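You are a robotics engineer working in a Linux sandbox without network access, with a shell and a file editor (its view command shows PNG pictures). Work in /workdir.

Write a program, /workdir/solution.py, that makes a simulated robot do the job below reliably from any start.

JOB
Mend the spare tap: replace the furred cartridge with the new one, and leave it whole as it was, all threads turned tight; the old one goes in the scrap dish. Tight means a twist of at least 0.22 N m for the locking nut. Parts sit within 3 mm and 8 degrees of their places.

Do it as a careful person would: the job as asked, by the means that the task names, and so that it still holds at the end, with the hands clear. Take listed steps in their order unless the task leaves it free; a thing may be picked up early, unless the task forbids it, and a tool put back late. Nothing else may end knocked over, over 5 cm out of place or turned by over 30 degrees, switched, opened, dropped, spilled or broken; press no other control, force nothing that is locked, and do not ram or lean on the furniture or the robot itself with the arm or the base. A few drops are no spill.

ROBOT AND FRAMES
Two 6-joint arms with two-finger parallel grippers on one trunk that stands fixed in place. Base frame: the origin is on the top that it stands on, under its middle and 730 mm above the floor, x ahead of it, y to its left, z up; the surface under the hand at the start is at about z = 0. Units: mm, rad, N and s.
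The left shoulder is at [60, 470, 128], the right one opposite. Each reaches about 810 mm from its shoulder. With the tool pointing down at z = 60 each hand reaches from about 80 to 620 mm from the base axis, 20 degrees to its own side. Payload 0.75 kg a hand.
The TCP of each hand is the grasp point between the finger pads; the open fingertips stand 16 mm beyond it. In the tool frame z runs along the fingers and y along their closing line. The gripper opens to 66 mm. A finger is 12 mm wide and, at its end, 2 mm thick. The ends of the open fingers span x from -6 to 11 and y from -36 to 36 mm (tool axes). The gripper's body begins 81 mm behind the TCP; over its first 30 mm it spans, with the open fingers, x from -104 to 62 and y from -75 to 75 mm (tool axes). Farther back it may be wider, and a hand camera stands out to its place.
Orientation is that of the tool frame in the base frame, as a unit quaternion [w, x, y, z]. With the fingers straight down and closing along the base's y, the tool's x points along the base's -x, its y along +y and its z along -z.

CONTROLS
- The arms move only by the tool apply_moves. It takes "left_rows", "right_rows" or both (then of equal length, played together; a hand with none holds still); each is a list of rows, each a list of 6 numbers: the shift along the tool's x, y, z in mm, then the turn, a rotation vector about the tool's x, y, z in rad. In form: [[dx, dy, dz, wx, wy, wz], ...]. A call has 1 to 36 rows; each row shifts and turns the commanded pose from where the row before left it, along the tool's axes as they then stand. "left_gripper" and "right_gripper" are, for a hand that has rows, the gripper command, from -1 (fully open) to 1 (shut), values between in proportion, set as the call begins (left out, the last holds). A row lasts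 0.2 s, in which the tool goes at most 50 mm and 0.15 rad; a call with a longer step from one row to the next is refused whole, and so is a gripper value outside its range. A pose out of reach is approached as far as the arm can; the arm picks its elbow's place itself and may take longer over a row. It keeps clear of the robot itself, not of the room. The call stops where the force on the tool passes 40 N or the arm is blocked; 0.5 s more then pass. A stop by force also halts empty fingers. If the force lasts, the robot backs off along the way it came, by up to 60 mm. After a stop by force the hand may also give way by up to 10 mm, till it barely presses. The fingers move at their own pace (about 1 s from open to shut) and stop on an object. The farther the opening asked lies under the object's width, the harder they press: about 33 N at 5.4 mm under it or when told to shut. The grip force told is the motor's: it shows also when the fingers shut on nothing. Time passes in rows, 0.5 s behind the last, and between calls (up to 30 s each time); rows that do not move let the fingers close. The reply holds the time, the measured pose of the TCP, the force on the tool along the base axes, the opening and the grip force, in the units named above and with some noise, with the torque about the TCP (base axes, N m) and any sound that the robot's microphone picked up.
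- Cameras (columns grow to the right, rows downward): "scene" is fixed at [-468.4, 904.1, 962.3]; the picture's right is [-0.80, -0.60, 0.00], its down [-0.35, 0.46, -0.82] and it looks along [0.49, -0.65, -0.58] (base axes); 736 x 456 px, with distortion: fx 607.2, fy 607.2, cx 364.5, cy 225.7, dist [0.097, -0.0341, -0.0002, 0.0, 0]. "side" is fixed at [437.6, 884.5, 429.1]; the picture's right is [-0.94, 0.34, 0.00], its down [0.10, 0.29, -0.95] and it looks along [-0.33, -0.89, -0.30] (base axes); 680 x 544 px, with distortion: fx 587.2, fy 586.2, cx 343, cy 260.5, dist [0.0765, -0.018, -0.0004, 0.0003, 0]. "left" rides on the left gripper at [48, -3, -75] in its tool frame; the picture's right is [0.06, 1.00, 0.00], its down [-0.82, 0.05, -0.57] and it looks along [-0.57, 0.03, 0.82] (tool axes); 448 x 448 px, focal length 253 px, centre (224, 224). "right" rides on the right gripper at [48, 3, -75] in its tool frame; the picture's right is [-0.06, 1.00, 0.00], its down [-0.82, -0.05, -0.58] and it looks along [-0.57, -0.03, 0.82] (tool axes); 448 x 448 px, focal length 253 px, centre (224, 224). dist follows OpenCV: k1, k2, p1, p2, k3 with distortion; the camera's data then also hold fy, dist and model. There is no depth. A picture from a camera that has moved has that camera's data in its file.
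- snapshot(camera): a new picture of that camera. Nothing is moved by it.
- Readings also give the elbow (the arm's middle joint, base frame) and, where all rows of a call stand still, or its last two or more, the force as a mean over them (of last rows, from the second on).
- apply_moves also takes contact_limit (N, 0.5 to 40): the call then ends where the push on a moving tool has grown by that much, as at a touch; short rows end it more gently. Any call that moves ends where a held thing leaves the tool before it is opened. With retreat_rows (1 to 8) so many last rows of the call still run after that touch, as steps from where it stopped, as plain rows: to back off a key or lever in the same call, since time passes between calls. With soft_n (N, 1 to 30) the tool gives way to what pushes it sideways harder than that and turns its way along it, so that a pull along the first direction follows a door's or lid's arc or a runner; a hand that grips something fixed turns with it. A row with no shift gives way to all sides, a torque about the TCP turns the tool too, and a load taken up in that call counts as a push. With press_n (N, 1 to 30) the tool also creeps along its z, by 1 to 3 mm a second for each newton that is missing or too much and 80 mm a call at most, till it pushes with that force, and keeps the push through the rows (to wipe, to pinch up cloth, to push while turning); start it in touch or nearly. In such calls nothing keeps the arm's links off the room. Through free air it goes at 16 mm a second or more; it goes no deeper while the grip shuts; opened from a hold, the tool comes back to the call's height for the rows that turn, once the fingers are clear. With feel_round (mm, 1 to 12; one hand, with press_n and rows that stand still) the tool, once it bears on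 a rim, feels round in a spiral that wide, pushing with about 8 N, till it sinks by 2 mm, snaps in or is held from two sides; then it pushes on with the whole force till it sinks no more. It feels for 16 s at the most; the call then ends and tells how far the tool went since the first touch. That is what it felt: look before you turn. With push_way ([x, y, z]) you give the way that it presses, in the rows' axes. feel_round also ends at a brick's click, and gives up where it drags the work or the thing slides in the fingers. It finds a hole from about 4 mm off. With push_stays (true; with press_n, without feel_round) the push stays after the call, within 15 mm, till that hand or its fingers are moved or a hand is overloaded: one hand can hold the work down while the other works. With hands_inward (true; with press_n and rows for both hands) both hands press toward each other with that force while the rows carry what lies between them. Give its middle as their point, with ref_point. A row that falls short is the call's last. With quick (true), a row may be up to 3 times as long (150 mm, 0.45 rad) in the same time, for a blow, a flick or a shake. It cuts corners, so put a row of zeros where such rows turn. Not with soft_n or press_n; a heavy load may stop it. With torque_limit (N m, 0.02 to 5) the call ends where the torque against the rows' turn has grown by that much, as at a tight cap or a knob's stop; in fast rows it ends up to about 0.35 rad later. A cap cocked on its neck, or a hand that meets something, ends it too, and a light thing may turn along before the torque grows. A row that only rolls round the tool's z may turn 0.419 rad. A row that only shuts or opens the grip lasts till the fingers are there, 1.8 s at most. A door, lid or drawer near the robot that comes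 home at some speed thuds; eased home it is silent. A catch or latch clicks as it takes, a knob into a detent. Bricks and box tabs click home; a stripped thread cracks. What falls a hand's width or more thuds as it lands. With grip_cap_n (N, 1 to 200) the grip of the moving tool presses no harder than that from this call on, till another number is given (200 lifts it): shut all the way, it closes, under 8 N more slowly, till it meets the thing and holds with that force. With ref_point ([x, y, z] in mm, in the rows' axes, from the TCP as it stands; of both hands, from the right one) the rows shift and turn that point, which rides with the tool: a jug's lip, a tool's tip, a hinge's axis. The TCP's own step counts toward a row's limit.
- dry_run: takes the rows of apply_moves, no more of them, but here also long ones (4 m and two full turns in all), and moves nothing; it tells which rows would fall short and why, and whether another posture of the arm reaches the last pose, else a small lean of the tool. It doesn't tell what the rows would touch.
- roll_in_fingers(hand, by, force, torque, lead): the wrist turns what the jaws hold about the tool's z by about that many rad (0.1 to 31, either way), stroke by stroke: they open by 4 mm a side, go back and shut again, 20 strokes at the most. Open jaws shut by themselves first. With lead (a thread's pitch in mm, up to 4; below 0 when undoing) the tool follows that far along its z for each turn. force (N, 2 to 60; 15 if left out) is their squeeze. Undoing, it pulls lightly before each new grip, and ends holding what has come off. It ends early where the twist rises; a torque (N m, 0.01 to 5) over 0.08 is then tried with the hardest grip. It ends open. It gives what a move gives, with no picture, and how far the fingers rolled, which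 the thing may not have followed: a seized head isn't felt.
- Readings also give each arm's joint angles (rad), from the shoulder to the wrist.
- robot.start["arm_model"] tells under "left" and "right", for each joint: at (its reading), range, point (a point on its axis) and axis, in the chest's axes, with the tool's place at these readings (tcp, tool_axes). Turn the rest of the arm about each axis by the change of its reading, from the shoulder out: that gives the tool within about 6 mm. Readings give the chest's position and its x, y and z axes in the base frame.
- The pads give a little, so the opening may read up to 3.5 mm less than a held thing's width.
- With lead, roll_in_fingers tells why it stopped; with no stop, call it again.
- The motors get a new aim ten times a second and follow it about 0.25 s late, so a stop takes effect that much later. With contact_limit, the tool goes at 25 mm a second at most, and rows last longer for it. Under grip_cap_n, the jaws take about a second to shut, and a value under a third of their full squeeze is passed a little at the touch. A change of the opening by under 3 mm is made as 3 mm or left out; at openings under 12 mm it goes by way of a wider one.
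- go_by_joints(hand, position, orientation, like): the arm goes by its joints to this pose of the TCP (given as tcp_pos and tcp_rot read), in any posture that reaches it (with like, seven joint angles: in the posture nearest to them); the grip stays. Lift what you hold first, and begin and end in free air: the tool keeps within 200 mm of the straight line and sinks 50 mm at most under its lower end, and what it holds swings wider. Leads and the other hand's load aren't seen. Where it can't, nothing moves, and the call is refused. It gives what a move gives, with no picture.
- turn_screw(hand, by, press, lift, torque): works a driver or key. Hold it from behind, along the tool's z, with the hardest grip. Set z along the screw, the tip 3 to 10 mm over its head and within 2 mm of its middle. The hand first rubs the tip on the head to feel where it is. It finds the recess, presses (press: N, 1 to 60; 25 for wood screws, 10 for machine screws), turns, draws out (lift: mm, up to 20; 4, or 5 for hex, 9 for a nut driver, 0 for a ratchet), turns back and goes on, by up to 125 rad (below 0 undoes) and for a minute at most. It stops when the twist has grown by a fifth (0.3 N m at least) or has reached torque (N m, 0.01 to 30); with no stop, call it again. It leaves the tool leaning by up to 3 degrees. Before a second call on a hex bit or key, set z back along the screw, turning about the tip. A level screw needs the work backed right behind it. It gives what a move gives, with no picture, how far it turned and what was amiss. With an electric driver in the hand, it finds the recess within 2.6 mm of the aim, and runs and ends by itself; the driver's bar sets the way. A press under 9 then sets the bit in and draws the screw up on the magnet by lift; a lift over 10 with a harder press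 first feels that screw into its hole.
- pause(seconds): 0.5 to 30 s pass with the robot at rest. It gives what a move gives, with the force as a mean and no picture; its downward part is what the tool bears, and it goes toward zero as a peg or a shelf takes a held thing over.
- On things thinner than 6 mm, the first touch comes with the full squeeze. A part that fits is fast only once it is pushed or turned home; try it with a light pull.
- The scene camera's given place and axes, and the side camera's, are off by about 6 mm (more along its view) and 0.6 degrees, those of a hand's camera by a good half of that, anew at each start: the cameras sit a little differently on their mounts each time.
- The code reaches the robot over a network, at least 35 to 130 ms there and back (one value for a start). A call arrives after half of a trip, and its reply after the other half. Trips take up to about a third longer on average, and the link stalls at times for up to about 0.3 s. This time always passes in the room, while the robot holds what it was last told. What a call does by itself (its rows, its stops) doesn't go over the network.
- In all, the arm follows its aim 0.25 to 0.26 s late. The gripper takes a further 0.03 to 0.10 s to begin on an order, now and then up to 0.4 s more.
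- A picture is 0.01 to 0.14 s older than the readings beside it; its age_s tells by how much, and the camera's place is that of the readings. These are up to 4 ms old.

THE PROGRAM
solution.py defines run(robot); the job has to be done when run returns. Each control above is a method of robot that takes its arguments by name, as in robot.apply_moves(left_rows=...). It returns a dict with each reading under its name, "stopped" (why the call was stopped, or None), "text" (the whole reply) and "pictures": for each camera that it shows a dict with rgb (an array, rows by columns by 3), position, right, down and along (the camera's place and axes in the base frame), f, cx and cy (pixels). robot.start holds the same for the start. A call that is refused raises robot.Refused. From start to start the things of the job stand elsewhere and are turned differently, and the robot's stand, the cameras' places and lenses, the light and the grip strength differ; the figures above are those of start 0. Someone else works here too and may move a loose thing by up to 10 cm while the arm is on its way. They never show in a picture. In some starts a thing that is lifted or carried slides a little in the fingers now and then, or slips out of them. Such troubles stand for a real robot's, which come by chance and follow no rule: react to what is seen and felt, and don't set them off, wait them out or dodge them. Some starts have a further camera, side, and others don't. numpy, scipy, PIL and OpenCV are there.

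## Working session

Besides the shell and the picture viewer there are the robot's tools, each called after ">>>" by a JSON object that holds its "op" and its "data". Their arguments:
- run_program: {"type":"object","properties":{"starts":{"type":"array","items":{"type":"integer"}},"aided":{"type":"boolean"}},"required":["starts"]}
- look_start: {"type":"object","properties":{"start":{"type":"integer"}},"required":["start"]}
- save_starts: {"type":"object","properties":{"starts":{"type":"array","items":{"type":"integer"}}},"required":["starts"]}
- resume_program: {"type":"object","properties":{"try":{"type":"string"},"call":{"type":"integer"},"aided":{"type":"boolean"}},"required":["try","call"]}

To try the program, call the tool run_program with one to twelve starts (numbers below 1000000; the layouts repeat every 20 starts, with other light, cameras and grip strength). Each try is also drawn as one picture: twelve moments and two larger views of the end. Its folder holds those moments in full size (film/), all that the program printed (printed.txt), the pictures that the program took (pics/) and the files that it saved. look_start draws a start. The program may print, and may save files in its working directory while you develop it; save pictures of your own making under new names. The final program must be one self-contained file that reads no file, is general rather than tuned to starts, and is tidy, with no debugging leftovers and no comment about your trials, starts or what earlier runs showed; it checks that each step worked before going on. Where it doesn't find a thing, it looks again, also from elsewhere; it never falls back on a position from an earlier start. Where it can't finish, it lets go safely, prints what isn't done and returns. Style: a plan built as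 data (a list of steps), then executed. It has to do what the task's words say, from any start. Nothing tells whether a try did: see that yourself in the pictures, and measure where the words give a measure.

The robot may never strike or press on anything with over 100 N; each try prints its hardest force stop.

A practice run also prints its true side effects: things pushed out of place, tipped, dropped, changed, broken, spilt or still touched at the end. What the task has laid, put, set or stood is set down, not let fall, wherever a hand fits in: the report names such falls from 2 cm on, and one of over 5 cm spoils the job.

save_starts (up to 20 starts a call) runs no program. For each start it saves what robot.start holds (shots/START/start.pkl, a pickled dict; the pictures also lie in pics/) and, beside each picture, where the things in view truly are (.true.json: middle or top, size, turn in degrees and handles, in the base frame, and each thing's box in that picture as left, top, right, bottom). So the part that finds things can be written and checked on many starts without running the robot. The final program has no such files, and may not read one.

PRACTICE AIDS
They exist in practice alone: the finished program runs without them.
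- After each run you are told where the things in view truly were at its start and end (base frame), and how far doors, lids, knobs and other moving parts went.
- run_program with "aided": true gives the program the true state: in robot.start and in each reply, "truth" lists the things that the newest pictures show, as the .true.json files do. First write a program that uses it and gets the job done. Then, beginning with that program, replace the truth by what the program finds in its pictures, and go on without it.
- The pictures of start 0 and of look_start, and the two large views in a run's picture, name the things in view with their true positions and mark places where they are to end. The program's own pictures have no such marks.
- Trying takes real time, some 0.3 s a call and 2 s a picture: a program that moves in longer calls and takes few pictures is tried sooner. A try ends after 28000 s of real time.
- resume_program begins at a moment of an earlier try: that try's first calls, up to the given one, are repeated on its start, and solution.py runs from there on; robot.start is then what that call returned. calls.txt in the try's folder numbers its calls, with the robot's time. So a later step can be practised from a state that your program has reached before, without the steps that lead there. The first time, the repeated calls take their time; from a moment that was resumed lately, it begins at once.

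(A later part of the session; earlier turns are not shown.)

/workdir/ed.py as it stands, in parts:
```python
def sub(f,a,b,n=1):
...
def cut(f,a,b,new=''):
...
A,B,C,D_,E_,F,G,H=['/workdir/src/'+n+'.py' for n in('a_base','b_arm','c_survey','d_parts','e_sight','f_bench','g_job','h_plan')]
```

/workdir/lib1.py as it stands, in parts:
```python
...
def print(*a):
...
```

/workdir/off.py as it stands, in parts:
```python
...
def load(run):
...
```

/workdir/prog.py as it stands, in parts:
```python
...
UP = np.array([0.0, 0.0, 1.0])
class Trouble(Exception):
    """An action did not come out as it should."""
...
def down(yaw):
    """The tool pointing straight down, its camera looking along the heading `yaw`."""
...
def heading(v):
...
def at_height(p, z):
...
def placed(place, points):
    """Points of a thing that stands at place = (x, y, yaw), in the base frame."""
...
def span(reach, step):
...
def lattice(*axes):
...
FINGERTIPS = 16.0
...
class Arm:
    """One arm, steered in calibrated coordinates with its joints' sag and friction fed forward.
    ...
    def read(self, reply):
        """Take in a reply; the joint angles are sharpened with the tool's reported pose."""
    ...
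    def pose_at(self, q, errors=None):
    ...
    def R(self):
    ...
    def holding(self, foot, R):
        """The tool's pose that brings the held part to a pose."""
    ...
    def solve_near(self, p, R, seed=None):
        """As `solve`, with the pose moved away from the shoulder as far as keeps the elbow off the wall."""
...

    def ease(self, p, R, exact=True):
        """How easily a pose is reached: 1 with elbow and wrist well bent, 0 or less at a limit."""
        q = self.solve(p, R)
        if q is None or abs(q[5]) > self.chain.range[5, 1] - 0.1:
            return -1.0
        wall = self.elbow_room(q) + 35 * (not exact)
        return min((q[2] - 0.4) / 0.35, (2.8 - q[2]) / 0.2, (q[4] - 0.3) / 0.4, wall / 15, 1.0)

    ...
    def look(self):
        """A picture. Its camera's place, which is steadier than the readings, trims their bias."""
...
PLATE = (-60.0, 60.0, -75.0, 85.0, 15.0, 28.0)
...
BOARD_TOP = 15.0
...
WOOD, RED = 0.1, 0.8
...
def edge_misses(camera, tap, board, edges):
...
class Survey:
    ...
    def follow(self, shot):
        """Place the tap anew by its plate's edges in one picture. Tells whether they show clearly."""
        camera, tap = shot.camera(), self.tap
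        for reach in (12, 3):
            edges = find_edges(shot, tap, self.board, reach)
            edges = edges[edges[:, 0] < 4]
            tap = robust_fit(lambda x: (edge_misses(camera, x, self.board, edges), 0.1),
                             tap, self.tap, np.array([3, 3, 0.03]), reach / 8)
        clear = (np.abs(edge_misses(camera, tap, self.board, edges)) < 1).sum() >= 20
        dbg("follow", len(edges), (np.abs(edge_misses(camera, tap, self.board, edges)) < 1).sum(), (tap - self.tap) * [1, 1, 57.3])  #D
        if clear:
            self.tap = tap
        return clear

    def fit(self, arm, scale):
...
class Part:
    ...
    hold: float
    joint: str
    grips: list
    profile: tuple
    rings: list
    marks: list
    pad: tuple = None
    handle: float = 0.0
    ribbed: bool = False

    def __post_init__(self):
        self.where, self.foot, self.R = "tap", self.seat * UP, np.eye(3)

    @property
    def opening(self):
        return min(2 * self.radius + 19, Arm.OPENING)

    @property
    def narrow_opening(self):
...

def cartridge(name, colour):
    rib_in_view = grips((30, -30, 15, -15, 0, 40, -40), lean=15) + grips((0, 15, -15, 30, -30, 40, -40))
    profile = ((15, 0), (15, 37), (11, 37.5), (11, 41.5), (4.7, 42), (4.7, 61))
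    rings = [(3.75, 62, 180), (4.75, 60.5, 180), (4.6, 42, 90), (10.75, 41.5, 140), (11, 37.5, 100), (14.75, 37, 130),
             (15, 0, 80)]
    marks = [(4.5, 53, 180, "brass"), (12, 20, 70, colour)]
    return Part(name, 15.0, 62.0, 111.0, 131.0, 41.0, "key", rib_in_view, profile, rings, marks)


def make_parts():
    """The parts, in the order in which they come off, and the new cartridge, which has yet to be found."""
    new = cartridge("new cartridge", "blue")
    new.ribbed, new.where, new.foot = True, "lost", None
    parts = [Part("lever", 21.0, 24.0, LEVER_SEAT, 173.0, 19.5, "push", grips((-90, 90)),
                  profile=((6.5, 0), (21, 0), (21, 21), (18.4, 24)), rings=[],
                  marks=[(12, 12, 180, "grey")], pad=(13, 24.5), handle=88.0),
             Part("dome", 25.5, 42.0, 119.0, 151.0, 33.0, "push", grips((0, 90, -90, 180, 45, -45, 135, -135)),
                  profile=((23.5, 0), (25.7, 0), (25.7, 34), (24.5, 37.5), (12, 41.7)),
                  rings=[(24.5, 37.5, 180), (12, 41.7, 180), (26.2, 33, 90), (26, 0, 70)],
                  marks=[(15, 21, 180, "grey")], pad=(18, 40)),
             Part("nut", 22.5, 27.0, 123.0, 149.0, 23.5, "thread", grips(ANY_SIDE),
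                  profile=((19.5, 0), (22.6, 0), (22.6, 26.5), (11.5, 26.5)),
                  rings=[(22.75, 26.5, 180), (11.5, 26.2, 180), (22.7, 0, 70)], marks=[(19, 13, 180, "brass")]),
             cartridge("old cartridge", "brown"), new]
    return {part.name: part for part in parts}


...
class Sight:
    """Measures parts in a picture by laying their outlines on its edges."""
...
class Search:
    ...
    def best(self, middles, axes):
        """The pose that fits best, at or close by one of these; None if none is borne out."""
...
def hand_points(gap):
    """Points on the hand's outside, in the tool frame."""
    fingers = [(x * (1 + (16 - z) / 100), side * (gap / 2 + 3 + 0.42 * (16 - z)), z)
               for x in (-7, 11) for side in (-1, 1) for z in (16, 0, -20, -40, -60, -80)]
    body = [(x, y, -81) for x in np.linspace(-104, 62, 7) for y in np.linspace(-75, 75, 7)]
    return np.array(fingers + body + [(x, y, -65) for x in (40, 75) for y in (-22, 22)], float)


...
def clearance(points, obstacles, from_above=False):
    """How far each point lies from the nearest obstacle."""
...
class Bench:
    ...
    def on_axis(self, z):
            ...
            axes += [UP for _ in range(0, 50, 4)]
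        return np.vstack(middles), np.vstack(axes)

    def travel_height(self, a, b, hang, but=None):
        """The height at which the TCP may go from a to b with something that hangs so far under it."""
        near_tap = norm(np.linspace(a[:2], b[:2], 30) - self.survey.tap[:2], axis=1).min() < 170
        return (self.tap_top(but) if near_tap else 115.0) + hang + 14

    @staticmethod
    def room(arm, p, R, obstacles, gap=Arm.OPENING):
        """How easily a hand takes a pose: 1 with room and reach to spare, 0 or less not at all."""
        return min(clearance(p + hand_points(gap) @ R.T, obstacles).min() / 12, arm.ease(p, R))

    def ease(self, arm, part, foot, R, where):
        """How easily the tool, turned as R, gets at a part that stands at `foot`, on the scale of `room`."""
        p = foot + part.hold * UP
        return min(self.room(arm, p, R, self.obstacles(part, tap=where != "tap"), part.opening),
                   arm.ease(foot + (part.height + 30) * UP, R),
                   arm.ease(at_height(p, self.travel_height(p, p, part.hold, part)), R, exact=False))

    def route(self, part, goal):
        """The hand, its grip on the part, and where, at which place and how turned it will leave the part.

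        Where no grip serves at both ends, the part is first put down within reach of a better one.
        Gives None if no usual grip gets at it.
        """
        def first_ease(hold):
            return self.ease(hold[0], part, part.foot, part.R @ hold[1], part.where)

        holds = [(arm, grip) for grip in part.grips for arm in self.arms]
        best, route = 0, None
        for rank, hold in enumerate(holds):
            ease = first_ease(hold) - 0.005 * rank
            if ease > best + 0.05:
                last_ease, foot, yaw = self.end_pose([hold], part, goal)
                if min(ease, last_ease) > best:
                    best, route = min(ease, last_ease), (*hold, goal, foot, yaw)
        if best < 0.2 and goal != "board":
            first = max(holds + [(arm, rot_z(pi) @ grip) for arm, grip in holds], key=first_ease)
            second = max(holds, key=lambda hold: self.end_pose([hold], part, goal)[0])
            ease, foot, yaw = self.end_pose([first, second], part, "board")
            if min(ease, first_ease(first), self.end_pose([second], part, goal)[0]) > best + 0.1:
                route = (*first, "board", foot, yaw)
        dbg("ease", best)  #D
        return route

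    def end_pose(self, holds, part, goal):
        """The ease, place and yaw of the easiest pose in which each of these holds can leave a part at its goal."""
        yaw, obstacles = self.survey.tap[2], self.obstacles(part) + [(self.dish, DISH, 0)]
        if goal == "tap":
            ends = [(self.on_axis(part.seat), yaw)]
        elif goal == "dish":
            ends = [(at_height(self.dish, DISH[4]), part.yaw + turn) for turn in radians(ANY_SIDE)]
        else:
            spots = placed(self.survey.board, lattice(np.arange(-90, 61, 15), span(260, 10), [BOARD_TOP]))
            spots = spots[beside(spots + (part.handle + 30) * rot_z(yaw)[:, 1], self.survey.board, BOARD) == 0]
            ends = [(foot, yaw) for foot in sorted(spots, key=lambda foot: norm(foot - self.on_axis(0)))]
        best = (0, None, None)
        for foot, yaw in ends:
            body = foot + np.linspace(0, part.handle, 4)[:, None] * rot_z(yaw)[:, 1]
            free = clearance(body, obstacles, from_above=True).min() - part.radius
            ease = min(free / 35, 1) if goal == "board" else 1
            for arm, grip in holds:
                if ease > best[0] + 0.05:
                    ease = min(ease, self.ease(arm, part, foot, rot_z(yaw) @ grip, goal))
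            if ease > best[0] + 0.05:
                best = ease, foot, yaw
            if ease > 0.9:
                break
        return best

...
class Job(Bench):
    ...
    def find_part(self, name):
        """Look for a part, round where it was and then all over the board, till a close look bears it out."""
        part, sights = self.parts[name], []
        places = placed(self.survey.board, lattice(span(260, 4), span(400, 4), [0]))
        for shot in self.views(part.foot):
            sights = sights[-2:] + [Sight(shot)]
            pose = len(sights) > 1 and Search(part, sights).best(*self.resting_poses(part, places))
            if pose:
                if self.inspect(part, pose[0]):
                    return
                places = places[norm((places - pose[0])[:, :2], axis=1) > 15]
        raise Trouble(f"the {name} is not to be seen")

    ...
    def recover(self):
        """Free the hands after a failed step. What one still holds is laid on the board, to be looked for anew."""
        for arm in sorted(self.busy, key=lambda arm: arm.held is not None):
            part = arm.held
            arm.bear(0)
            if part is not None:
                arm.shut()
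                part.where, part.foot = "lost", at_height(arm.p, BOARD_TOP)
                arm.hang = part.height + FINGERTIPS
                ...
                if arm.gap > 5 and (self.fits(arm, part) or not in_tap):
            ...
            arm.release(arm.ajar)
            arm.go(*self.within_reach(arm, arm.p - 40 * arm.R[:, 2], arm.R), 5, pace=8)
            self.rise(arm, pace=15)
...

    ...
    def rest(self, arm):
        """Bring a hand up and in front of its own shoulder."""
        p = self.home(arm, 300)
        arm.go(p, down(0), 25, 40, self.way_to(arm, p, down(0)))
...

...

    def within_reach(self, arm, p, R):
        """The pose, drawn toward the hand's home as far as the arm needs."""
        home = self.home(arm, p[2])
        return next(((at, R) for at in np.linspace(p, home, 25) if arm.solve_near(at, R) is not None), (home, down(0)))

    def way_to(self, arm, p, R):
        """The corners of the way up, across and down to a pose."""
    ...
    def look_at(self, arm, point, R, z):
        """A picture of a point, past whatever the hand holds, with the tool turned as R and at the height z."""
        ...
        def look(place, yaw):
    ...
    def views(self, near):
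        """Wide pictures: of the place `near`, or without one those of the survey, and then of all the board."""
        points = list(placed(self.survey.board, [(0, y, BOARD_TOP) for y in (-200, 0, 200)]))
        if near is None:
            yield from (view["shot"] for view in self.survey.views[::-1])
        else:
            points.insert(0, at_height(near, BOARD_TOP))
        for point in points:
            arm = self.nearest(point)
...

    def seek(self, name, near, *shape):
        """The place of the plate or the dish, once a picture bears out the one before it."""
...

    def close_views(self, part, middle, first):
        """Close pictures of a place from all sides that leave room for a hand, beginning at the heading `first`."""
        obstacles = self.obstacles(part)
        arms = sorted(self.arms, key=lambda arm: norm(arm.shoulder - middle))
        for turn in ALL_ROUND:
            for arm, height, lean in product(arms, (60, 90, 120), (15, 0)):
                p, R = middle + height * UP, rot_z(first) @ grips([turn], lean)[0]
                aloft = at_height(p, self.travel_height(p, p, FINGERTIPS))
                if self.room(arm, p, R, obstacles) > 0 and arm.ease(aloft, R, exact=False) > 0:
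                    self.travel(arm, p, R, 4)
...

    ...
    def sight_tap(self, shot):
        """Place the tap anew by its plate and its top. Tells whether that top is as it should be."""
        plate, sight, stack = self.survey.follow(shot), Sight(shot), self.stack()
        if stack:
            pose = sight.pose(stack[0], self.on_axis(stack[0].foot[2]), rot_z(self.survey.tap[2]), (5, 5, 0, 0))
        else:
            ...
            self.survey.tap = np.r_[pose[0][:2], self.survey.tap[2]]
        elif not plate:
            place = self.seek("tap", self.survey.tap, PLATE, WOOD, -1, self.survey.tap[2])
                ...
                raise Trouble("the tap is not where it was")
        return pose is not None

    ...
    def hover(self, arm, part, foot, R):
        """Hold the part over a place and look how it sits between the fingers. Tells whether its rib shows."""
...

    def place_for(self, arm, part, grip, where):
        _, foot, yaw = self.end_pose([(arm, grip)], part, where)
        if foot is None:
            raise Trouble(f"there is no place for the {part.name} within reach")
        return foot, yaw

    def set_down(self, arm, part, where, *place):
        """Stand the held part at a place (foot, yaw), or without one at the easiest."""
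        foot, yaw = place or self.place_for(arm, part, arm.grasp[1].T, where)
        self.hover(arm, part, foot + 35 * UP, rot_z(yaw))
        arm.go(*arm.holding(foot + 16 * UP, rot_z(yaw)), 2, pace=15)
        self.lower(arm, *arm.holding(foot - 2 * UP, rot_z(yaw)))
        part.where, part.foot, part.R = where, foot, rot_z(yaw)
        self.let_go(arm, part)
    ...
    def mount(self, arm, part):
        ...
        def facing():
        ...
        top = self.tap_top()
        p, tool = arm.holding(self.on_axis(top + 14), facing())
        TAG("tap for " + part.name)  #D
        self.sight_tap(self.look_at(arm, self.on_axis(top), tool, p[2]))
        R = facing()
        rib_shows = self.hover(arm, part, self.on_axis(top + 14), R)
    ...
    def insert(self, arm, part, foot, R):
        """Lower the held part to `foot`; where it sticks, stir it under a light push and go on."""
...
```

```bash
cd /workdir && awk '/===== unscrew the locking/{f=1} f' runs/028_start40/dbg.txt | cut -c1-170 | head -60; echo; awk '/^DROPPED/{f=1} f' runs/028_start49/dbg.txt | grep -E "^(search|TROUBLE|STOP|handle|FOUND|=====)" | cut -c1-220; grep -B8 -A3 "^STOP" runs/028_start49/dbg.txt | cut -c1-200
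```

```text
===== unscrew the locking nut 164
ease 0.9607782873607942
ROUTE nut tap -> board left [-0.  0.] [250.5 148.   15. ] -0.992168408081526
r t 435.6 lee 25 to [ 310. -390.  300.] e [ 1.   0.9 -0.5] [-0.9  0.  -0. ] F [-1.4  0.1 -3.9] gap 66.0
l t 441.8 lee 25 to [138.5  39.8 180. ] e [9.1 1.6 4.4] [-0.7  1.2  0.5] F [  0.1 -10.4   4.6] gap 66.0
l t 443.6 lee 20 to [138.5  39.8 180. ] e [0.2 0.  0.1] [-0.1  0.1 -0.3] F [ 0.1  0.9 -2.2] gap 66.0
follow 122 122 [-0.7  0.4 -0.1]
POSE 44 above nut | nut 0.49 [138.   40.3 123. ] err [-0.4  0.2  0. ] yaw -0.0 tilt 0.0/0
tap [137.8  40.2  -1.1] [  0.2   0.1 123. ]
l t 446.3 lee 25 to [138.   40.3 146.5] e [-0.1 -0.5 -2.4] [0.  0.2 0.1] F [-1.2  3.1 -1.4] gap 66.0
l t 447.8 lee 20 to [138.   40.3 146.5] e [-0.8 -0.5  1.1] [-0.2  0.1 -0.1] F [-0.7  7.5 -3.9] gap 66.0
l t 449.2 lee 15 to [138.   40.3 146.5] e [-0.6  0.1  0.6] [-0.   0.1 -0.1] F [ 0.3 -4.4  1.9] gap 66.0
shut 44.4 p [138.3  39.6 145.8] F [  1.8 -12.7   7.3]
stroke [137.8  39.5 147.1] 44.4 -0.08
shut 43.8 p [138.   40.  147.1] F [-0.7 -1.2  1.4]
stroke [138.1  40.2 148.1] 43.8 -0.06
shut 43.8 p [138.3  39.9 147.9] F [-0.6  3.   0.3]
stroke [137.8  39.5 148.8] 43.8 -0.05
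l t 488.2 lee 25 to [138.   40.3 150.5] e [-0.3 -0.5  1.4] [-0.2  0.1  0.2] F [-1.   3.4 -2.8] gap 64.0
shut 44.4 p [137.7  40.6 149.4] F [-0.7  5.  -0.2]
stroke [138.4  40.4 149.8] 44.4 0.0
pull 5.204485733844251 [ 0.8  2.4 -4.2]
shut 44.4 p [138.   40.3 150.3] F [ 0. -1.  2.]
STOP stopped in row 9 (left hand): the held thing left the tool; the commanded pose is now the measured one 506.9
TROUBLE stopped in row 9 (left hand): the held thing left the tool; the commanded pose is now the measured one [('bring', 1242), ('dropping', 13), ('pick', 1505), ('unscr
bear 0 at [148.9  46.8 154.4] F [-3.6 14.3 -6.2] gap 0.0
l t 511.9 lee 25 to [148.7  45.8 195.3] e [-0.2  2.7  3.1] [ 0.1 -0.5  0.2] F [ 1.1 -8.1  2.6] gap 64.2
l t 513.7 lee 25 to [148.9  43.1 203. ] e [ 0.3  0.7 -0.9] [ 0.2 -0.1  0.2] F [ 0.2  1.  -1.9] gap 64.2
===== unscrew the locking nut 200
ease 0.9658848357271521
ROUTE nut tap -> board left [-0.  0.] [250.5 148.   15. ] -1.065594436925847
l t 521.0 lee 25 to [138.   40.3 180. ] e [-0.4  1.7 -2.7] [ 0.4 -0.2  0.2] F [ 2.3 -4.7  1.7] gap 64.2
l t 522.6 lee 20 to [138.   40.3 180. ] e [0.6 0.5 0.5] [ 0.1 -0.4  0.1] F [-1.3 -0.3 -3.2] gap 64.2
follow 63 62 [-2.7  0.1 -0.6]
POSE 45 above nut | nut 0.02 [138.1  45.1 123. ] err [ 3.1 25.  -4. ] yaw 167.4 tilt 0.0/0
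tap [135.3  40.4  -1.7] None
TROUBLE the nut is not where it was [('bring', 1242), ('dropping', 13), ('pick', 1497), ('sight_part', 1470)] 204
bear 0 at [137.4  39.8 179.8] F [-0.5  2.  -3.7] gap 64.2
l t 527.1 lee 25 to [137.7  39.9 220. ] e [ 0.1 -0.5 -0.7] [-0.1 -0.2 -0. ] F [-2.2 11.9 -8. ] gap 64.2
===== unscrew the locking nut 208
l t 531.8 lee 25 to [132.6  62.4 240. ] e [-0.2 -1.6 -1. ] [0.1 0.1 0.4] F [ 0.9  3.6 -2.8] gap 64.2
l t 536.0 lee 25 to [117.1  31.1 240. ] e [0.3 0.6 0.7] [-0.1 -0.2  0.1] F [-0.7  6.9 -4.2] gap 64.2
search nut [46, 47] 1024 0.08 [159.1  20.6  49.9] t79 | 0.07 [158.2  21.   49.4] t100 | 0.07 [146.3   5.   59.5] t93
l t 543.9 lee 25 to [160.7  41.7 240. ] e [0.2 1.7 2. ] [ 0.2 -0.2 -0.1] F [ 0.  -1.7 -1.2] gap 64.2
search nut [46, 47, 48] 2653 0.10 [ 51.  -34.8  25.2] t90 | 0.06 [158.2  12.7  52.4] t100 | 0.06 [ 51.2 -35.4  27.1] t80
l t 552.5 lee 25 to [310. 390. 300.] e [-1.8 -0.8  3.7] [ 1.1 -0.7 -0.1] F [ 0.9 -1.3 -0.5] gap 64.2
r t 556.1 lee 25 to [ 175.3 -171.5  240. ] e [ 0.9  0.4 -0.4] [0.3 0.8 0.1] F [-0.4 -3.3 -3.8] gap 66.0
search nut [47, 48, 49] 813 0.10 [ 50.2 -35.2  23.8] t90 | 0.07 [122.4  14.9  45.1] t73 | 0.07 [ 52.7 -35.6  32. ] t83
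r t 561.4 lee 25 to [ 207.  -156.8  240. ] e [ 1.2 -0.3 -0.7] [ 0.2  0.  -0. ] F [0.8 4.5 3.4] gap 66.0
search nut [48, 49, 50] 5050 0.15 [69.9 -0.  34.1] t110 | 0.15 [83.9 13.5 55.7] t148 | 0.13 [72.7  1.1 41.8] t104
search nut [] 0 
r t 569.5 lee 25 to [ 166.4 -137.7  240. ] e [ 0.8 -0.5  1.4] [ 0.3  0.1 -0.3] F [-1.6 -1.5 -3.9] gap 66.0
search nut [49, 50, 51] 1374 0.09 [147.   96.4  53.8] t94 | 0.09 [164.1 113.4  50. ] t104 | 0.08 [166.8 112.   52.6] t75
r t 574.6 lee 25 to [ 310. -390.  300.] e [-0.3 -0.4  1.1] [-0.7 -0.4 -0.1] F [-0.4  1.  -1.2] gap 66.0
l t 578.7 lee 25 to [180.8  70.5 240. ] e [ 3.  -0.7 -5.5] [0.  1.1 0.2] F [ 1.2 -1.4  0.1] gap 64.2
search nut [50, 51, 52] 2332 0.08 [131.6  -9.8  45.4] t7 | 0.08 [139.1  -4.9  47. ] t164 | 0.08 [133.6 -37.9  47.9] t34
l t 584.0 lee 25 to [169.   37.6 240. ] e [1.5 0.6 0. ] [ 0.   0.  -0.2] F [-3.   9.7 -7. ] gap 64.2
search nut [51, 52, 53] 213 0.07 [103.7  -4.9  46.5] t74 | 0.04 [103.1  -7.2  42.8] t109 | 0.03 [107.7  -0.6  50.7] t110
l t 591.5 lee 25 to [211.1  53.2 240. ] e [0.5 0.9 0.8] [ 0.  -0.1  0.1] F [-1.   5.7 -5.6] gap 64.2
search nut [52, 53, 54] 2159 0.08 [148.9 -84.5  31. ] t86 | 0.08 [152.2 -92.2  22.1] t171 | 0.07 [101.2  -8.7  57.6] t90

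TROUBLE x [('bring', 1242), ('dropping', 26)] 56
===== take the lever off 62
search lever [20, 21] 130755 0.12 [241.2 117.   42.6] t80 | 0.11 [240.6 118.   49.3] t6 | 0.11 [208.9 155.1  27.8] t87
search lever [20, 21, 22] 161256 0.12 [241.7 114.9  41.5] t68 | 0.11 [241.  117.8  49.4] t7 | 0.09 [241.6 113.1  41.1] t111
search lever [23, 24, 25] 2873 0.09 [241.7 117.8  42.1] t75 | 0.07 [227.2 111.4  35.6] t88 | 0.06 [242.7 110.5  37.5] t167
search lever [21, 22, 26] 225146 0.13 [209.4 118.1  39.6] t73 | 0.12 [182.  129.2  33.1] t79 | 0.09 [328.9 372.5   2.7] t21
search lever [27, 28, 29] 2873 0.08 [218.4 105.7  52.5] t113 | 0.07 [221.4 103.7  43.7] t99 | 0.06 [222.4 103.7  45.1] t79
search lever [22, 26, 30] 208483 0.14 [245.5 129.4  43.4] t114 | 0.14 [211.9 159.5  37.3] t74 | 0.12 [213.9 157.2  30. ] t104
search lever [31, 32, 33] 2868 0.08 [238.6 120.1  47.2] t89 | 0.07 [238.3 112.6  37.6] t172 | 0.07 [229.2 114.4  42. ] t90
search lever [26, 30, 34] 130593 0.11 [55.9  3.7 25.9] t85 | 0.10 [61.2  8.4 24.8] t119 | 0.07 [250.4  -6.9  25.2] t24
search lever [30, 34, 35] 159393 0.14 [199.2   7.6  46.9] t19 | 0.13 [246.7  14.3  62.8] t93 | 0.13 [223.6 109.5  46.6] t89
STOP stopped in row 36 (left hand): the force on the tool passed its limit at 44 N (the readings are from after the stop); the commanded pose is now the measured one 333.5
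TROUBLE stopped in row 36 (left hand): the force on the tool passed its limit at 44 N (the readings are from after the stop); the commanded pose is now the measured one [('bring', 1230), ('find_part', 1220), ('inspect', 
===== take the lever off 120
search lever [38, 39] 130242 0.11 [241.5 116.3  44.7] t66 | 0.11 [240.6 118.6  52.5] t6 | 0.10 [208.9 153.7  26.6] t89
search lever [38, 39, 40] 160472 0.12 [242.  114.6  41.2] t68 | 0.12 [243.7 121.9  28.8] t102 | 0.11 [239.  119.2  54.4] t8
search lever [41, 42, 43] 2873 0.08 [223.9 111.2  36.5] t87 | 0.06 [243.4 110.6  58. ] t115 | 0.06 [242.  121.   48.3] t85
search lever [39, 40, 44] 222843 0.12 [211.6 121.4  45.1] t75 | 0.10 [328.  370.7   5.2] t22 | 0.09 [ 266.5 -187.8   35.8] t27
search lever [45, 46, 47] 2873 0.08 [223.6  98.7  41.3] t99 | 0.07 [218.3 105.5  40. ] t80 | 0.05 [235.7  99.   51.5] t86
search lever [40, 44, 48] 205852 0.15 [212.2 159.3  37.9] t72 | 0.13 [247.5 128.4  53.2] t106 | 0.12 [248.2 143.7  49.8] t88
search lever [49, 50, 51] 2873 0.09 [238.1 120.4  48.6] t87 | 0.08 [226.8 111.8  35.2] t93 | 0.08 [238.5 112.   38.7] t176
search lever [44, 48, 52] 130239 0.10 [55.2  6.2 26.8] t86 | 0.10 [250.2 -39.9  25.8] t66 | 0.10 [62.5 10.7 25.6] t96
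search lever [48, 52, 53] 158134 0.15 [196.2  -2.1  38.2] t16 | 0.15 [197.4  -0.9  40.9] t157 | 0.13 [224.  109.7  47.8] t88
search lever [54, 55] 2529 0.08 [201.8 -13.1  46.6] t80 | 0.07 [199.2 -11.1  48.1] t96 | 0.06 [196.2   8.1  51.4] t74
search lever [52, 53, 56] 176519 0.10 [227.4 109.9  42.7] t90 | 0.10 [247.   57.   63.8] t85 | 0.10 [179.3 152.9  32.3] t81
search lever [53, 56, 57] 141732 0.13 [108.6  19.3  21.3] t7 | 0.12 [102.7  15.7  30.4] t62 | 0.11 [111.6  20.5  21.1] t173
search lever [] 0 
search lever [56, 57, 58] 158737 0.23 [89.5 14.7  8.7] t34 | 0.19 [99.7 15.3 27.3] t62 | 0.11 [310.6 316.3  18.9] t10
search lever [] 0 
search lever [57, 58, 59] 181893 0.16 [173.   44.   37.4] t162 | 0.14 [177.   40.8  59.2] t70 | 0.14 [176.   41.   59.8] t116
search lever [60, 61] 2142 0.08 [158.   24.   30.8] t168 | 0.06 [163.3  20.8  53.4] t105 | 0.06 [152.2  34.   42.7] t86
search lever [58, 59, 62] 149286 0.14 [183.8 126.4  46.3] t72 | 0.09 [280.2 345.3  29. ] t21 | 0.08 [194.  122.4  45.4] t83
search lever [63, 64, 65] 2873 0.08 [161.  105.9  45.5] t86 | 0.07 [164.4 112.1  36.2] t77 | 0.07 [196.8 111.   37.8] t84
TROUBLE the lever is not to be seen [('bring', 1230), ('find_part', 1223)] 195
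===== take the lever off 200
search lever [66, 67] 128630 0.12 [241.8 115.   42.2] t68 | 0.11 [210.1 154.7  24.2] t84 | 0.11 [241.  118.   51.5] t9
search lever [68, 69, 70] 2873 0.09 [236.9 113.1  56.6] t65 | 0.07 [227.6 110.3  42.1] t88 | 0.07 [227.5 110.   42. ] t88
search lever [66, 67, 71] 159112 0.11 [182.  130.7  34.5] t78 | 0.10 [252.7  49.5  40.4] t79 | 0.10 [252.6  51.2  40.3] t80
search lever [67, 71, 72] 224085 0.12 [212.6 122.4  49.4] t74 | 0.10 [ 262.9 -188.2   27.5] t66 | 0.09 [326.1 368.8   8.3] t22
search lever [71, 72, 73] 207406 0.13 [211.9 159.5  38.3] t73 | 0.13 [245.1 126.   37.2] t116 | 0.12 [212.4 122.2  48.8] t74
search lever [74, 75, 76] 2872 0.08 [229.3 111.7  35.4] t90 | 0.08 [238.5 113.8  48.1] t67 | 0.08 [239.1 111.9  37.8] t175
search lever [72, 73, 77] 131322 0.11 [55.8  1.4 25.8] t83 | 0.10 [54.8  4.3 26.9] t97 | 0.08 [241.2 -22.   46.5] t98
search lever [73, 77, 78] 161095 0.13 [198.8  -2.9  35.2] t8 | 0.13 [200.8   3.2  42.4] t167 | 0.12 [251.9  10.7  56.2] t83
search lever [79, 80] 2678 0.07 [193.5 -12.9  45. ] t72 | 0.06 [171.6 -18.9  53.1] t94 | 0.06 [220.4   0.1  44.9] t84
search lever [77, 78, 81] 179057 0.10 [178.7 150.4  39.2] t81 | 0.10 [190.1 157.   21.2] t95 | 0.09 [171.6 124.2  45.8] t78
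search lever [78, 81, 82] 142092 0.12 [107.6  18.9  20.2] t6 | 0.10 [179.  147.8  44.8] t83 | 0.09 [171.8 124.2  46.5] t79
search lever [] 0 
search lever [81, 82, 83] 161055 0.18 [96.9 15.8 24.5] t63 | 0.13 [298.9 340.3  37.7] t87 | 0.11 [299.4 343.2  33.8] t94
search lever [84, 85, 86] 2873 0.19 [315.6 348.2  36.3] t91 | 0.15 [314.6 349.7  36.3] t93 | 0.10 [313.8 349.7  31.1] t76
handle 0.22
FOUND lever askew [310.4 359.   36.4] [ 4.3 -9.  -0.1] {'name': 'tap lever', 'centre': [275.0, 332.0, 31.0], 'size': [109.0, 42.0, 24.0], 'yaw': 24.0, 'tilt': 90, 'foot_top_z': [3.0, 60.0]}
TROUBLE the lever is out of reach [('bring', 1238), ('retrieve', 1566), ('any_grip', 1126)] 254
===== take the lever off 259
TROUBLE the lever is out of reach [('bring', 1238), ('retrieve', 1566), ('any_grip', 1126)] 259
===== take the hands away 263
l t 306.6 lee 20 to [246.   78.1 240. ] e [0.6 0.6 1.2] [-0.1 -0.  -0. ] F [-2.1  3.1 -4.4] gap 65.9
search lever [30, 34, 35] 159393 0.14 [199.2   7.6  46.9] t19 | 0.13 [246.7  14.3  62.8] t93 | 0.13 [223.6 109.5  46.6] t89
l t 313.1 lee 25 to [199.2   7.6 136.9] e [-0.9  0.6 -1.4] [0.2 0.3 0.3] F [ 1.6 -5.5  1.9] gap 65.9
l t 320.0 lee 25 to [199.2   7.6 106.9] e [ 5.4  0.7 -1.3] [ 0.2 -0.3 -0.4] F [-1.2 -7.2  4. ] gap 65.9
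l t 321.3 lee 20 to [199.2   7.6 106.9] e [ 5.4  0.6 -1.3] [ 0.2 -0.2 -0.2] F [-4.2 -0.8  4.6] gap 65.9
l t 322.7 lee 15 to [199.2   7.6 106.9] e [ 5.4  0.8 -1.2] [ 0.1 -0.2 -0.2] F [-7.3  1.9  3.2] gap 65.9
l t 324.1 lee 12 to [199.2   7.6 106.9] e [ 5.4  0.7 -0.8] [-0.3 -0.3 -0. ] F [-7.9  0.1  5.5] gap 65.9
l t 325.4 lee 10 to [199.2   7.6 106.9] e [ 5.2  1.3 -0.9] [ 0.1 -0.2 -0. ] F [ -6.1 -10.   11.8] gap 65.9
STOP stopped in row 36 (left hand): the force on the tool passed its limit at 44 N (the readings are from after the stop); the commanded pose is now the measured one 333.5
TROUBLE stopped in row 36 (left hand): the force on the tool passed its limit at 44 N (the readings are from after the stop); the commanded pose is now the measured one [('bring', 1230), ('find_part',
bear 0 at [208.    7.1 174.7] F [-10.1  10.2  -2.6] gap 65.9
l t 337.4 lee 25 to [215.2  16.5 212.9] e [-11.2   0.9  11.1] [-0.6  0.5  0. ] F [ 1.2 -0.3 -1.6] gap 65.9
```

View /workdir/runs/028_start40/film.png

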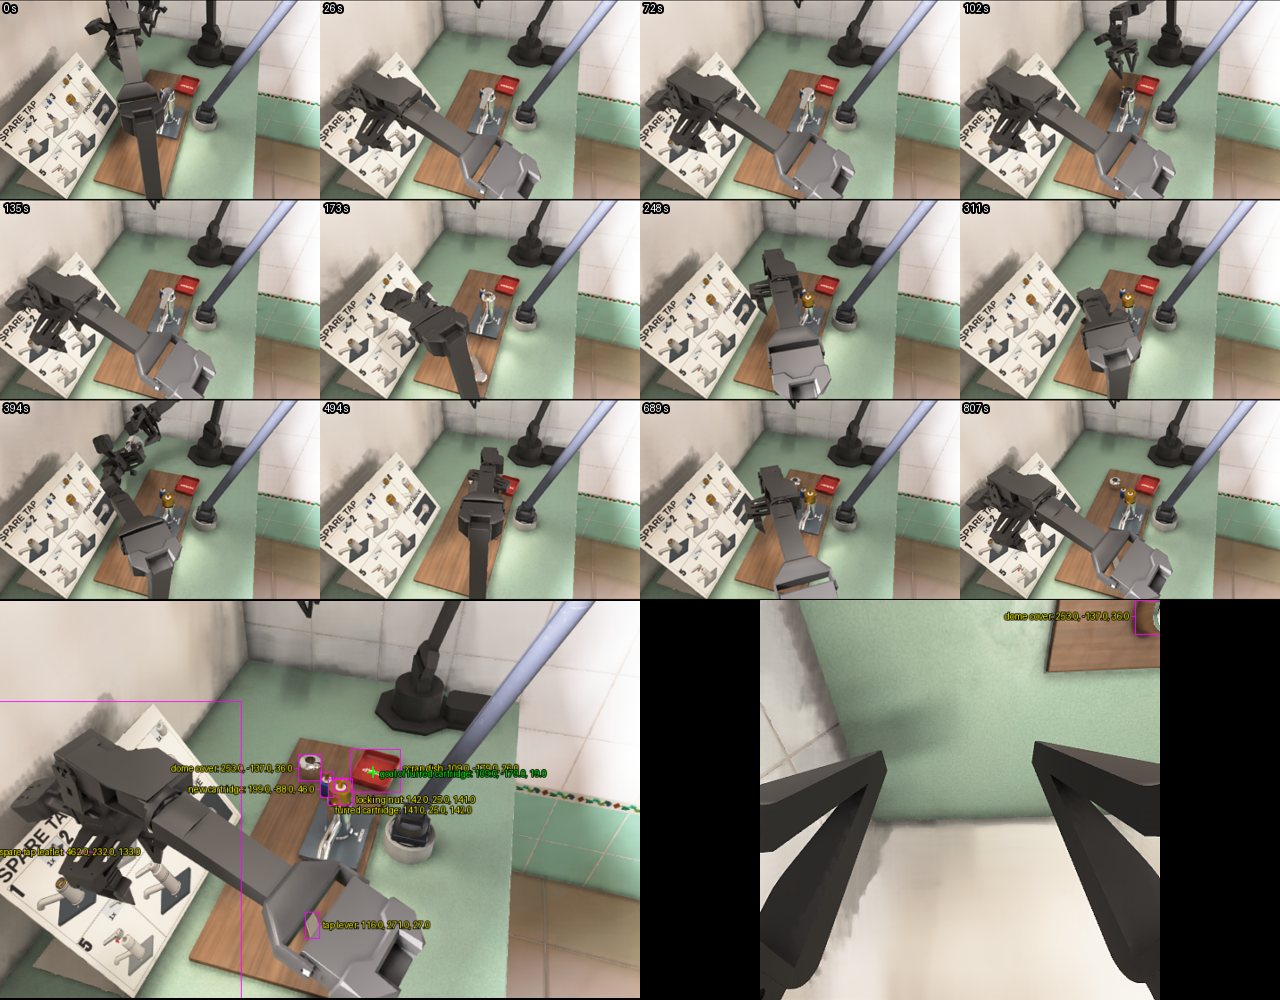

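```bash
cd /workdir && sed -n 108,120p runs/028_start49/calls.txt | cut -c1-330; ls runs/028_start49/film; python3 - <<'EOF'
from off import *
np.set_printoptions(precision=2)
arms,shots,D=load('028_start49')
for s in D['steps']:
    if 310<s['t']<345:
        a=arms[s['hand']]; print(s['t'],s['n'],a.pose_at(s['goal'])[0],a.pose_at(s['goal'])[1][:,2],np.degrees(heading(-a.pose_at(s['goal'])[1][:,0])).round(),s['goal'],s['q'])
print(D['tap'],[ (s.index,s.e['time']) for s in shots if 300<s.e['time']<345])
EOF
```

```text
108 313.1 s snapshot
109 320.0 s apply_moves
110 321.3 s apply_moves
111 322.7 s apply_moves
112 324.1 s apply_moves
113 325.4 s apply_moves
114 325.5 s snapshot
115 333.5 s apply_moves
116 334.2 s apply_moves
117 335.2 s apply_moves
118 337.4 s apply_moves
119 338.9 s apply_moves
120 339.9 s apply_moves
00_0s.png
01_25s.png
02_59s.png
03_104s.png
04_134s.png
05_173s.png
06_223s.png
07_294s.png
08_383s.png
09_544s.png
10_678s.png
11_835s.png
313.1 11 [199.19   7.55 136.9 ] [ 0.07 -0.25 -0.97] -73.0 [ 1.28  0.28  1.53  0.02  1.12 -0.01] [ 1.28  0.28  1.53  0.02  1.11 -0.02]
320.0 28 [199.19   7.55 106.9 ] [ 0. -0. -1.] 47.0 [1.28 0.47 1.31 0.02 1.41 2.08] [1.29 0.47 1.32 0.03 1.4  2.1 ]
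321.3 1 [199.19   7.55 106.9 ] [ 0. -0. -1.] 47.0 [1.28 0.47 1.31 0.02 1.41 2.08] [1.29 0.47 1.32 0.03 1.4  2.09]
322.7 1 [199.19   7.55 106.9 ] [ 0. -0. -1.] 47.0 [1.28 0.47 1.31 0.02 1.41 2.08] [1.29 0.47 1.31 0.03 1.41 2.09]
324.1 1 [199.19   7.55 106.9 ] [ 0. -0. -1.] 47.0 [1.28 0.47 1.31 0.02 1.41 2.08] [1.29 0.47 1.31 0.03 1.41 2.09]
325.4 1 [199.19   7.55 106.9 ] [ 0. -0. -1.] 47.0 [1.28 0.47 1.31 0.02 1.41 2.08] [1.29 0.47 1.31 0.03 1.41 2.09]
337.4 5 [215.15  16.49 212.93] [-0.16 -0.25 -0.95] -134.0 [ 1.13  0.3   1.26  0.28  1.47 -1.22] [ 1.12  0.32  1.26  0.27  1.46 -1.24]
338.9 2 [215.15  16.49 212.93] [-0.16 -0.25 -0.95] -134.0 [ 1.13  0.3   1.26  0.28  1.47 -1.22] [ 1.13  0.3   1.26  0.28  1.47 -1.23]
343.7 13 [224.33 244.12 240.  ] [ 0.  0. -1.] -54.0 [ 0.94 -0.26  1.82  0.02  1.64 -0.01] [ 0.93 -0.28  1.82  0.03  1.63 -0.02]
[206.87  48.05   0.01] [(35, 306.6), (36, 313.1), (37, 325.4), (38, 343.7)]
```

```bash
cd /workdir && cat > e2.py <<'EOF'
from ed import *
# fuller hand, margins
sub(F,'''    body = [(x, y, -81) for x in np.linspace(-104, 62, 7) for y in np.linspace(-75, 75, 7)]
    return np.array(fingers + body + [(x, y, -65) for x in (40, 75) for y in (-22, 22)], float)
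''','''    palm = lattice((-24, 24), (-40, -15, 15, 40), (-55,))
    body = lattice(np.linspace(-104, 62, 7), np.linspace(-75, 75, 7), (-81,))
    camera = lattice((40, 75), (-22, 22), (-65,))
    return np.vstack([fingers, palm, body, camera])
''')
sub(G,'''product(arms, (60, 90, 120), (15, 0))''','''product(arms, (60, 90, 120, 150), (15, 0))''')
sub(G,'''if self.room(arm, p, R, obstacles) > 0 and arm.ease(aloft, R, exact=False) > 0:''','''if self.way_room(arm, p, R, obstacles) > 0.8:''')
sub(G,'''                aloft = at_height(p, self.travel_height(p, p, FINGERTIPS))
''','')
# move home / within_reach to the bench
sub(G,'''    @staticmethod
    def home(arm, z):
        return at_height(arm.shoulder, z) + [250, -80 * np.sign(arm.shoulder[1]), 0]

''','')
sub(G,'''    def within_reach(self, arm, p, R):
        """The pose, drawn toward the hand's home as far as the arm needs."""
        home = self.home(arm, p[2])
        return next(((at, R) for at in np.linspace(p, home, 25) if arm.solve_near(at, R) is not None), (home, down(0)))

''','')
sub(B,'''    def ease(self, p, R, exact=True):''','''    def home(self, z):
        return at_height(self.shoulder, z) + [250, -80 * np.sign(self.shoulder[1]), 0]

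    def within_reach(self, p, R):
        """The pose, drawn toward the hand's home as far as the arm needs."""
        places = np.linspace(p, self.home(p[2]), 30)
        return next(((at, R) for at in places if self.solve_near(at, R) is not None), (places[-1], down(0)))

    def ease(self, p, R, exact=True):''')
s=open(G).read().replace('self.within_reach(arm, ','arm.within_reach(').replace('self.home(arm, ','arm.home('); open(G,'w').write(s)
EOF
cat ed.py; python3 e2.py; grep -n "within_reach\|home(" src/*.py
```

```text
def sub(f,a,b,n=1):
    s=open(f).read(); assert s.count(a)==n,(f,a,s.count(a)); open(f,'w').write(s.replace(a,b))
def cut(f,a,b,new=''):
    s=open(f).read(); i=s.index(a); j=s.index(b,i); open(f,'w').write(s[:i]+new+s[j:])
A,B,C,D_,E_,F,G,H=['/workdir/src/'+n+'.py' for n in('a_base','b_arm','c_survey','d_parts','e_sight','f_bench','g_job','h_plan')]
src/b_arm.py:184:    def home(self, z):
src/b_arm.py:187:    def within_reach(self, p, R):
src/b_arm.py:189:        places = np.linspace(p, self.home(p[2]), 30)
src/g_job.py:105:            arm.go(*arm.within_reach(arm.p - 40 * arm.R[:, 2], arm.R), 5, pace=8)
src/g_job.py:117:        p = arm.home(300)
src/g_job.py:133:        return [arm.within_reach(at_height(at, z), tool) for at, tool in ((arm.p, arm.R), (p, R)) if at[2] < z - 4]
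src/g_job.py:142:            arm.go(*arm.within_reach(at_height(arm.p, z), arm.R), 5, pace)
src/g_job.py:165:                p = p + share * (arm.home(z) - p)
```

```bash
cd /workdir && cat > e3.py <<'EOF'
from ed import *
sub(B,'''        places = np.linspace(p, self.home(p[2]), 30)
        return next(((at, R) for at in places if self.solve_near(at, R) is not None), (places[-1], down(0)))
''','''        for at in np.linspace(p, self.home(p[2]), 30):
            q = self.solve_near(at, R)
            if q is not None:
                return self.pose_at(q)
        return self.home(p[2]), down(0)
''')
cut(F,'''    def ease(self, arm, part, foot, R, where):''','''    def route(self''','''    def way_room(self, arm, p, R, obstacles, gap=Arm.OPENING, hang=FINGERTIPS):
        """As `room`, for a pose and the way up from it, which slants where the arm's reach ends."""
        room = self.room(arm, p, R, obstacles, gap)
        if room <= 0:
            return room
        top = arm.within_reach(at_height(p, self.travel_height(p, p, hang)), R)[0]
        points = (np.linspace(p, top, 6)[:, None] + hand_points(gap) @ R.T).reshape(-1, 3)
        return min(room, clearance(points, obstacles).min() / 12, 1 - norm((top - p)[:2]) / 100)

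    def ease(self, arm, part, foot, R, where):
        """How easily the tool, turned as R, gets at a part that stands at `foot`, on the scale of `room`."""
        p, obstacles = foot + part.hold * UP, self.obstacles(part, tap=where != "tap")
        if where == "board":
            ease = self.way_room(arm, p, R, obstacles, part.opening, part.hold)
        else:
            aloft = at_height(p, self.travel_height(p, p, part.hold, part))
            ease = min(self.room(arm, p, R, obstacles, part.opening), arm.ease(aloft, R, exact=False))
        return min(ease, arm.ease(foot + (part.height + 30) * UP, R))

    def holds(self, part):
        return [(arm, grip) for grip in part.grips for arm in self.arms]

''')
cut(F,'''        holds = [(arm, grip) for grip in part.grips for arm in self.arms]
        best, route''','''        for rank''','''        holds, best, route = self.holds(part), 0, None
''')
cut(F,'''            second = max(holds, key=lambda hold: self.end_pose''','''        dbg("ease", best)''','''            ease, foot, yaw = self.relay(first, part)
            if min(ease, first_ease(first)) > best + 0.1:
                route = (*first, "board", foot, yaw)
''')
sub(F,'''    def end_pose(self, holds, part, goal):''','''    def relay(self, first, part):
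        """As `end_pose`, for a place on the board from which the part is easily taken on to where it belongs."""
        ease, second = max(((self.end_pose([hold], part, part.goal)[0], hold) for hold in self.holds(part)),
                           key=lambda option: option[0])
        last_ease, foot, yaw = self.end_pose([first, second], part, "board")
        return min(ease, last_ease), foot, yaw

    def end_pose(self, holds, part, goal):''')
sub(F,'lattice(np.arange(-90, 61, 15), span(260, 10), [BOARD_TOP])','lattice(span(90, 15), span(260, 10), [BOARD_TOP])')
sub(D_,'''    ribbed: bool = False
''','''    ribbed: bool = False
    goal: str = "tap"
''')
sub(D_,'''def cartridge(name, colour):''','''def cartridge(name, colour, **more):''')
sub(D_,'''rib_in_view, profile, rings, marks)''','''rib_in_view, profile, rings, marks, **more)''')
sub(D_,'''    new = cartridge("new cartridge", "blue")
    new.ribbed, new.where, new.foot = True, "lost", None
''','''    new = cartridge("new cartridge", "blue", ribbed=True)
    new.where, new.foot = "lost", None
''')
sub(D_,'''cartridge("old cartridge", "brown"), new]''','''cartridge("old cartridge", "brown", goal="dish"), new]''')
cut(G,'''    def place_for(self''','''        self.hover(arm, part, foot + 35''','''    def place_for(self, arm, part, grip, where):
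        """The place (foot, yaw) at which a held part is best left."""
        ease, foot, yaw = self.relay((arm, grip), part) if where == "board" else (0, None, None)
        if ease < 0.1:
            _, foot, yaw = self.end_pose([(arm, grip)], part, where)
        if foot is None:
            raise Trouble(f"there is no place for the {part.name} within reach")
        return foot, yaw

    def set_down(self, arm, part, where, *place):
        """Stand the held part at a place (foot, yaw), or without one at the best."""
        foot, yaw = place or self.place_for(arm, part, arm.grasp[1].T, where)
''')
sub(G,'''        obstacles = self.obstacles(part)
        arms = sorted''','''        obstacles = [(place, box, margin + 6) for place, box, margin in self.obstacles(part)]
        arms = sorted''')
sub(G,'self.way_room(arm, p, R, obstacles) > 0.8','self.way_room(arm, p, R, obstacles) > 0.45')
# the tap may be moved
cut(G,'''        elif not plate:''','''        return pose is not None''','')
sub(G,'''        plate, sight, stack = self.survey.follow(shot), Sight(shot), self.stack()
''','''        self.survey.follow(shot)
        sight, stack = Sight(shot), self.stack()
''')
sub(G,'''    def close_views(self''','''    def tap_has_moved(self):
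        """Look from afar whether the tap has been moved, and if so place it anew."""
        place = self.seek("tap", self.survey.tap, PLATE, WOOD, -1, self.survey.tap[2])
        moved = norm((place - self.survey.tap) * [1, 1, 90]) > 7
        dbg("plate", (place - self.survey.tap) * [1, 1, 57.3])  #D
        if moved:
            self.survey.tap = place
            self.survey.follow(self.busy[0].look())
        return moved

    def close_views(self''')
sub(G,'''        part, sights = self.parts[name], []
''','''        part, sights = self.parts[name], []
        if part.foot is not None:
            self.tap_has_moved()
''')
sub(G,'''        p, tool = arm.holding(self.on_axis(top + 14), facing())
        TAG("tap for " + part.name)  #D
        self.sight_tap(self.look_at(arm, self.on_axis(top), tool, p[2]))
''','''        for _ in range(2):
            p, tool = arm.holding(self.on_axis(top + 14), facing())
            TAG("tap for " + part.name)  #D
            if self.sight_tap(self.look_at(arm, self.on_axis(top), tool, p[2])) or not self.tap_has_moved():
                break
''')
sub(C,'''        """Place the tap anew by its plate's edges in one picture. Tells whether they show clearly."""''','''        """Place the tap anew by its plate's edges in one picture, if they show clearly."""''')
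sub(C,'''        clear = (np.abs(edge_misses(camera, tap, self.board, edges)) < 1).sum() >= 20
''','')
sub(C,'''        if clear:
            self.tap = tap
        return clear
''','''        if (np.abs(edge_misses(camera, tap, self.board, edges)) < 1).sum() >= 20:
            self.tap = tap
''')
sub(G,'''        points = list(placed(self.survey.board, [(0, y, BOARD_TOP) for y in (-200, 0, 200)]))
        if near is None:
            yield from (view["shot"] for view in self.survey.views[::-1])
        else:
            points.insert(0, at_height(near, BOARD_TOP))
''','''        points = list(placed(self.survey.board, [(20, y, BOARD_TOP) for y in (-150, 0, 150, -300, 300)]))
        if near is None:
            yield from (view["shot"] for view in self.survey.views[::-1])
        else:
            points = sorted(points + [at_height(near, BOARD_TOP)], key=lambda point: norm((point - near)[:2]))
''')
EOF
python3 e3.py && python3 build.py dev t_drop.py && (time python3 r2.py) 2>&1 | cut -c1-170
```

```text
0 [145.  45.] l-90/0[125, 0](1.0) l90/0[65, 160](1.0) l135/0[-40, 210](0.9) r30/15(1.0) r30/15(1.0) l30/0(1.0) l90/0(1.0) l-90/0(1.0)
1 [245.  45.] l-90/0[125, 0](1.0) l90/0[65, 160](1.0) l-0/0[5, 220](1.0) r30/15(1.0) r30/15(1.0) l-0/0(1.0) l90/0(1.0) l-90/0(1.0)
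2 [145.  45.] l-90/0[125, 0](1.0) l90/0[65, 160](1.0) l90/0[125, -80](0.9) r30/15(0.9) l30/15(0.4) l-0/0(0.9) l90/0(1.0) l-90/0(1.0)
3 [245.  45.] l-90/0[125, 0](1.0) l90/0[65, 160](1.0) l-0/0[5, 220](1.0) r30/15(0.9) r30/15(1.0) l-0/0(1.0) l90/0(1.0) l-90/0(1.0)
4 [145.  45.] l-90/0[125, 0](1.0) l90/0[65, 160](1.0) l90/0[125, -80](0.9) r30/15(0.9) r30/15(1.0) l-0/0(0.9) l90/0(1.0) l-90/0(1.0)
5 [195.  45.] l-90/0[125, 0](1.0) l90/0[65, 160](1.0) l-0/0[5, 220](1.0) r15/15(1.0) l30/15(1.0) l-0/0(1.0) l90/0(1.0) l-90/0(1.0)
6 [145.  45.] l-90/0[125, 0](1.0) l90/0[65, 160](1.0) l90/0[125, -80](0.9) r30/15(0.9) l15/15(1.0) l-0/0(0.9) l90/0(1.0) l-90/0(1.0)
7 [195.  45.] l-90/0[125, 0](1.0) l90/0[65, 160](1.0) l-0/0[5, 220](1.0) r15/15(1.0) l-30/15(1.0) l-0/0(1.0) l90/0(1.0) l-90/0(1.0)
8 [145.  45.] l-90/0[125, 0](1.0) l90/0[65, 160](1.0) l90/0[125, -80](0.9) r30/15(0.9) l-0/15(1.0) l-0/0(0.9) l90/0(1.0) l-90/0(1.0)
9 [195.  45.] l-90/0[125, 0](1.0) l90/0[65, 160](1.0) l-0/0[5, 220](1.0) r30/15(1.0) r30/15(1.0) l-0/0(1.0) l90/0(1.0) l-90/0(1.0)
10 [195. -55.] r-90/0[125, 40](1.0) r90/0[125, -90](0.9) r-0/0[50, -130](0.9) r30/15(1.0) r-40/15(0.9) r-0/0(1.0) r-0/0(1.0) r-90/0(1.0)
11 [145.  45.] l-90/0[125, 0](1.0) l90/0[65, 160](1.0) l-0/0[5, 220](1.0) r30/15(1.0) l-30/0(0.8) l-0/0(1.0) l90/0(1.0) l-90/0(1.0)
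12 [195.  45.] l-90/0[125, 0](1.0) l90/0[65, 160](1.0) l-0/0[5, 220](1.0) r15/15(1.0) l30/15(1.0) l-0/0(1.0) l90/0(1.0) l-90/0(1.0)
13 [145.  45.] l-90/0[125, 0](1.0) l90/0[65, 160](1.0) l90/0[125, -80](0.9) r30/15(0.9) r30/15(1.0) l-0/0(0.9) l90/0(1.0) l-90/0(1.0)
14 [145.  45.] l-90/0[125, 0](1.0) l90/0[65, 160](1.0) l90/0[125, -80](0.9) r30/15(0.9) r30/15(1.0) l-0/0(0.9) l90/0(1.0) l-90/0(1.0)
15 [245.  45.] l-90/0[125, 0](1.0) l90/0[65, 160](1.0) l-0/0[5, 220](1.0) r30/15(1.0) r30/15(1.0) l-0/0(1.0) l90/0(1.0) l-90/0(1.0)
16 [145.  45.] l-90/0[125, 0](1.0) l90/0[65, 160](1.0) l90/0[125, -80](0.9) r30/15(0.9) r30/15(1.0) l-0/0(0.9) l90/0(1.0) l-90/0(1.0)
17 [145.  45.] l-90/0[125, 0](1.0) l90/0[65, 160](1.0) l90/0[125, -80](0.9) r30/15(0.9) r30/15(1.0) l-0/0(0.9) l90/0(1.0) l-90/0(1.0)
18 [145.  45.] l-90/0[125, 0](1.0) l90/0[65, 160](1.0) l90/0[125, -80](0.9) r30/15(0.9) r30/15(1.0) l-0/0(0.9) l90/0(1.0) l-90/0(1.0)
19 [195. -55.] r-90/0[125, 0](1.0) r-0/0[125, -80](1.0) r30/0[110, -160](1.0) r30/15(1.0) r30/15(1.0) r30/0(1.0) r-0/0(1.0) r-90/0(1.0)

real	1m32.272s
user	1m31.596s
sys	0m0.154s
```

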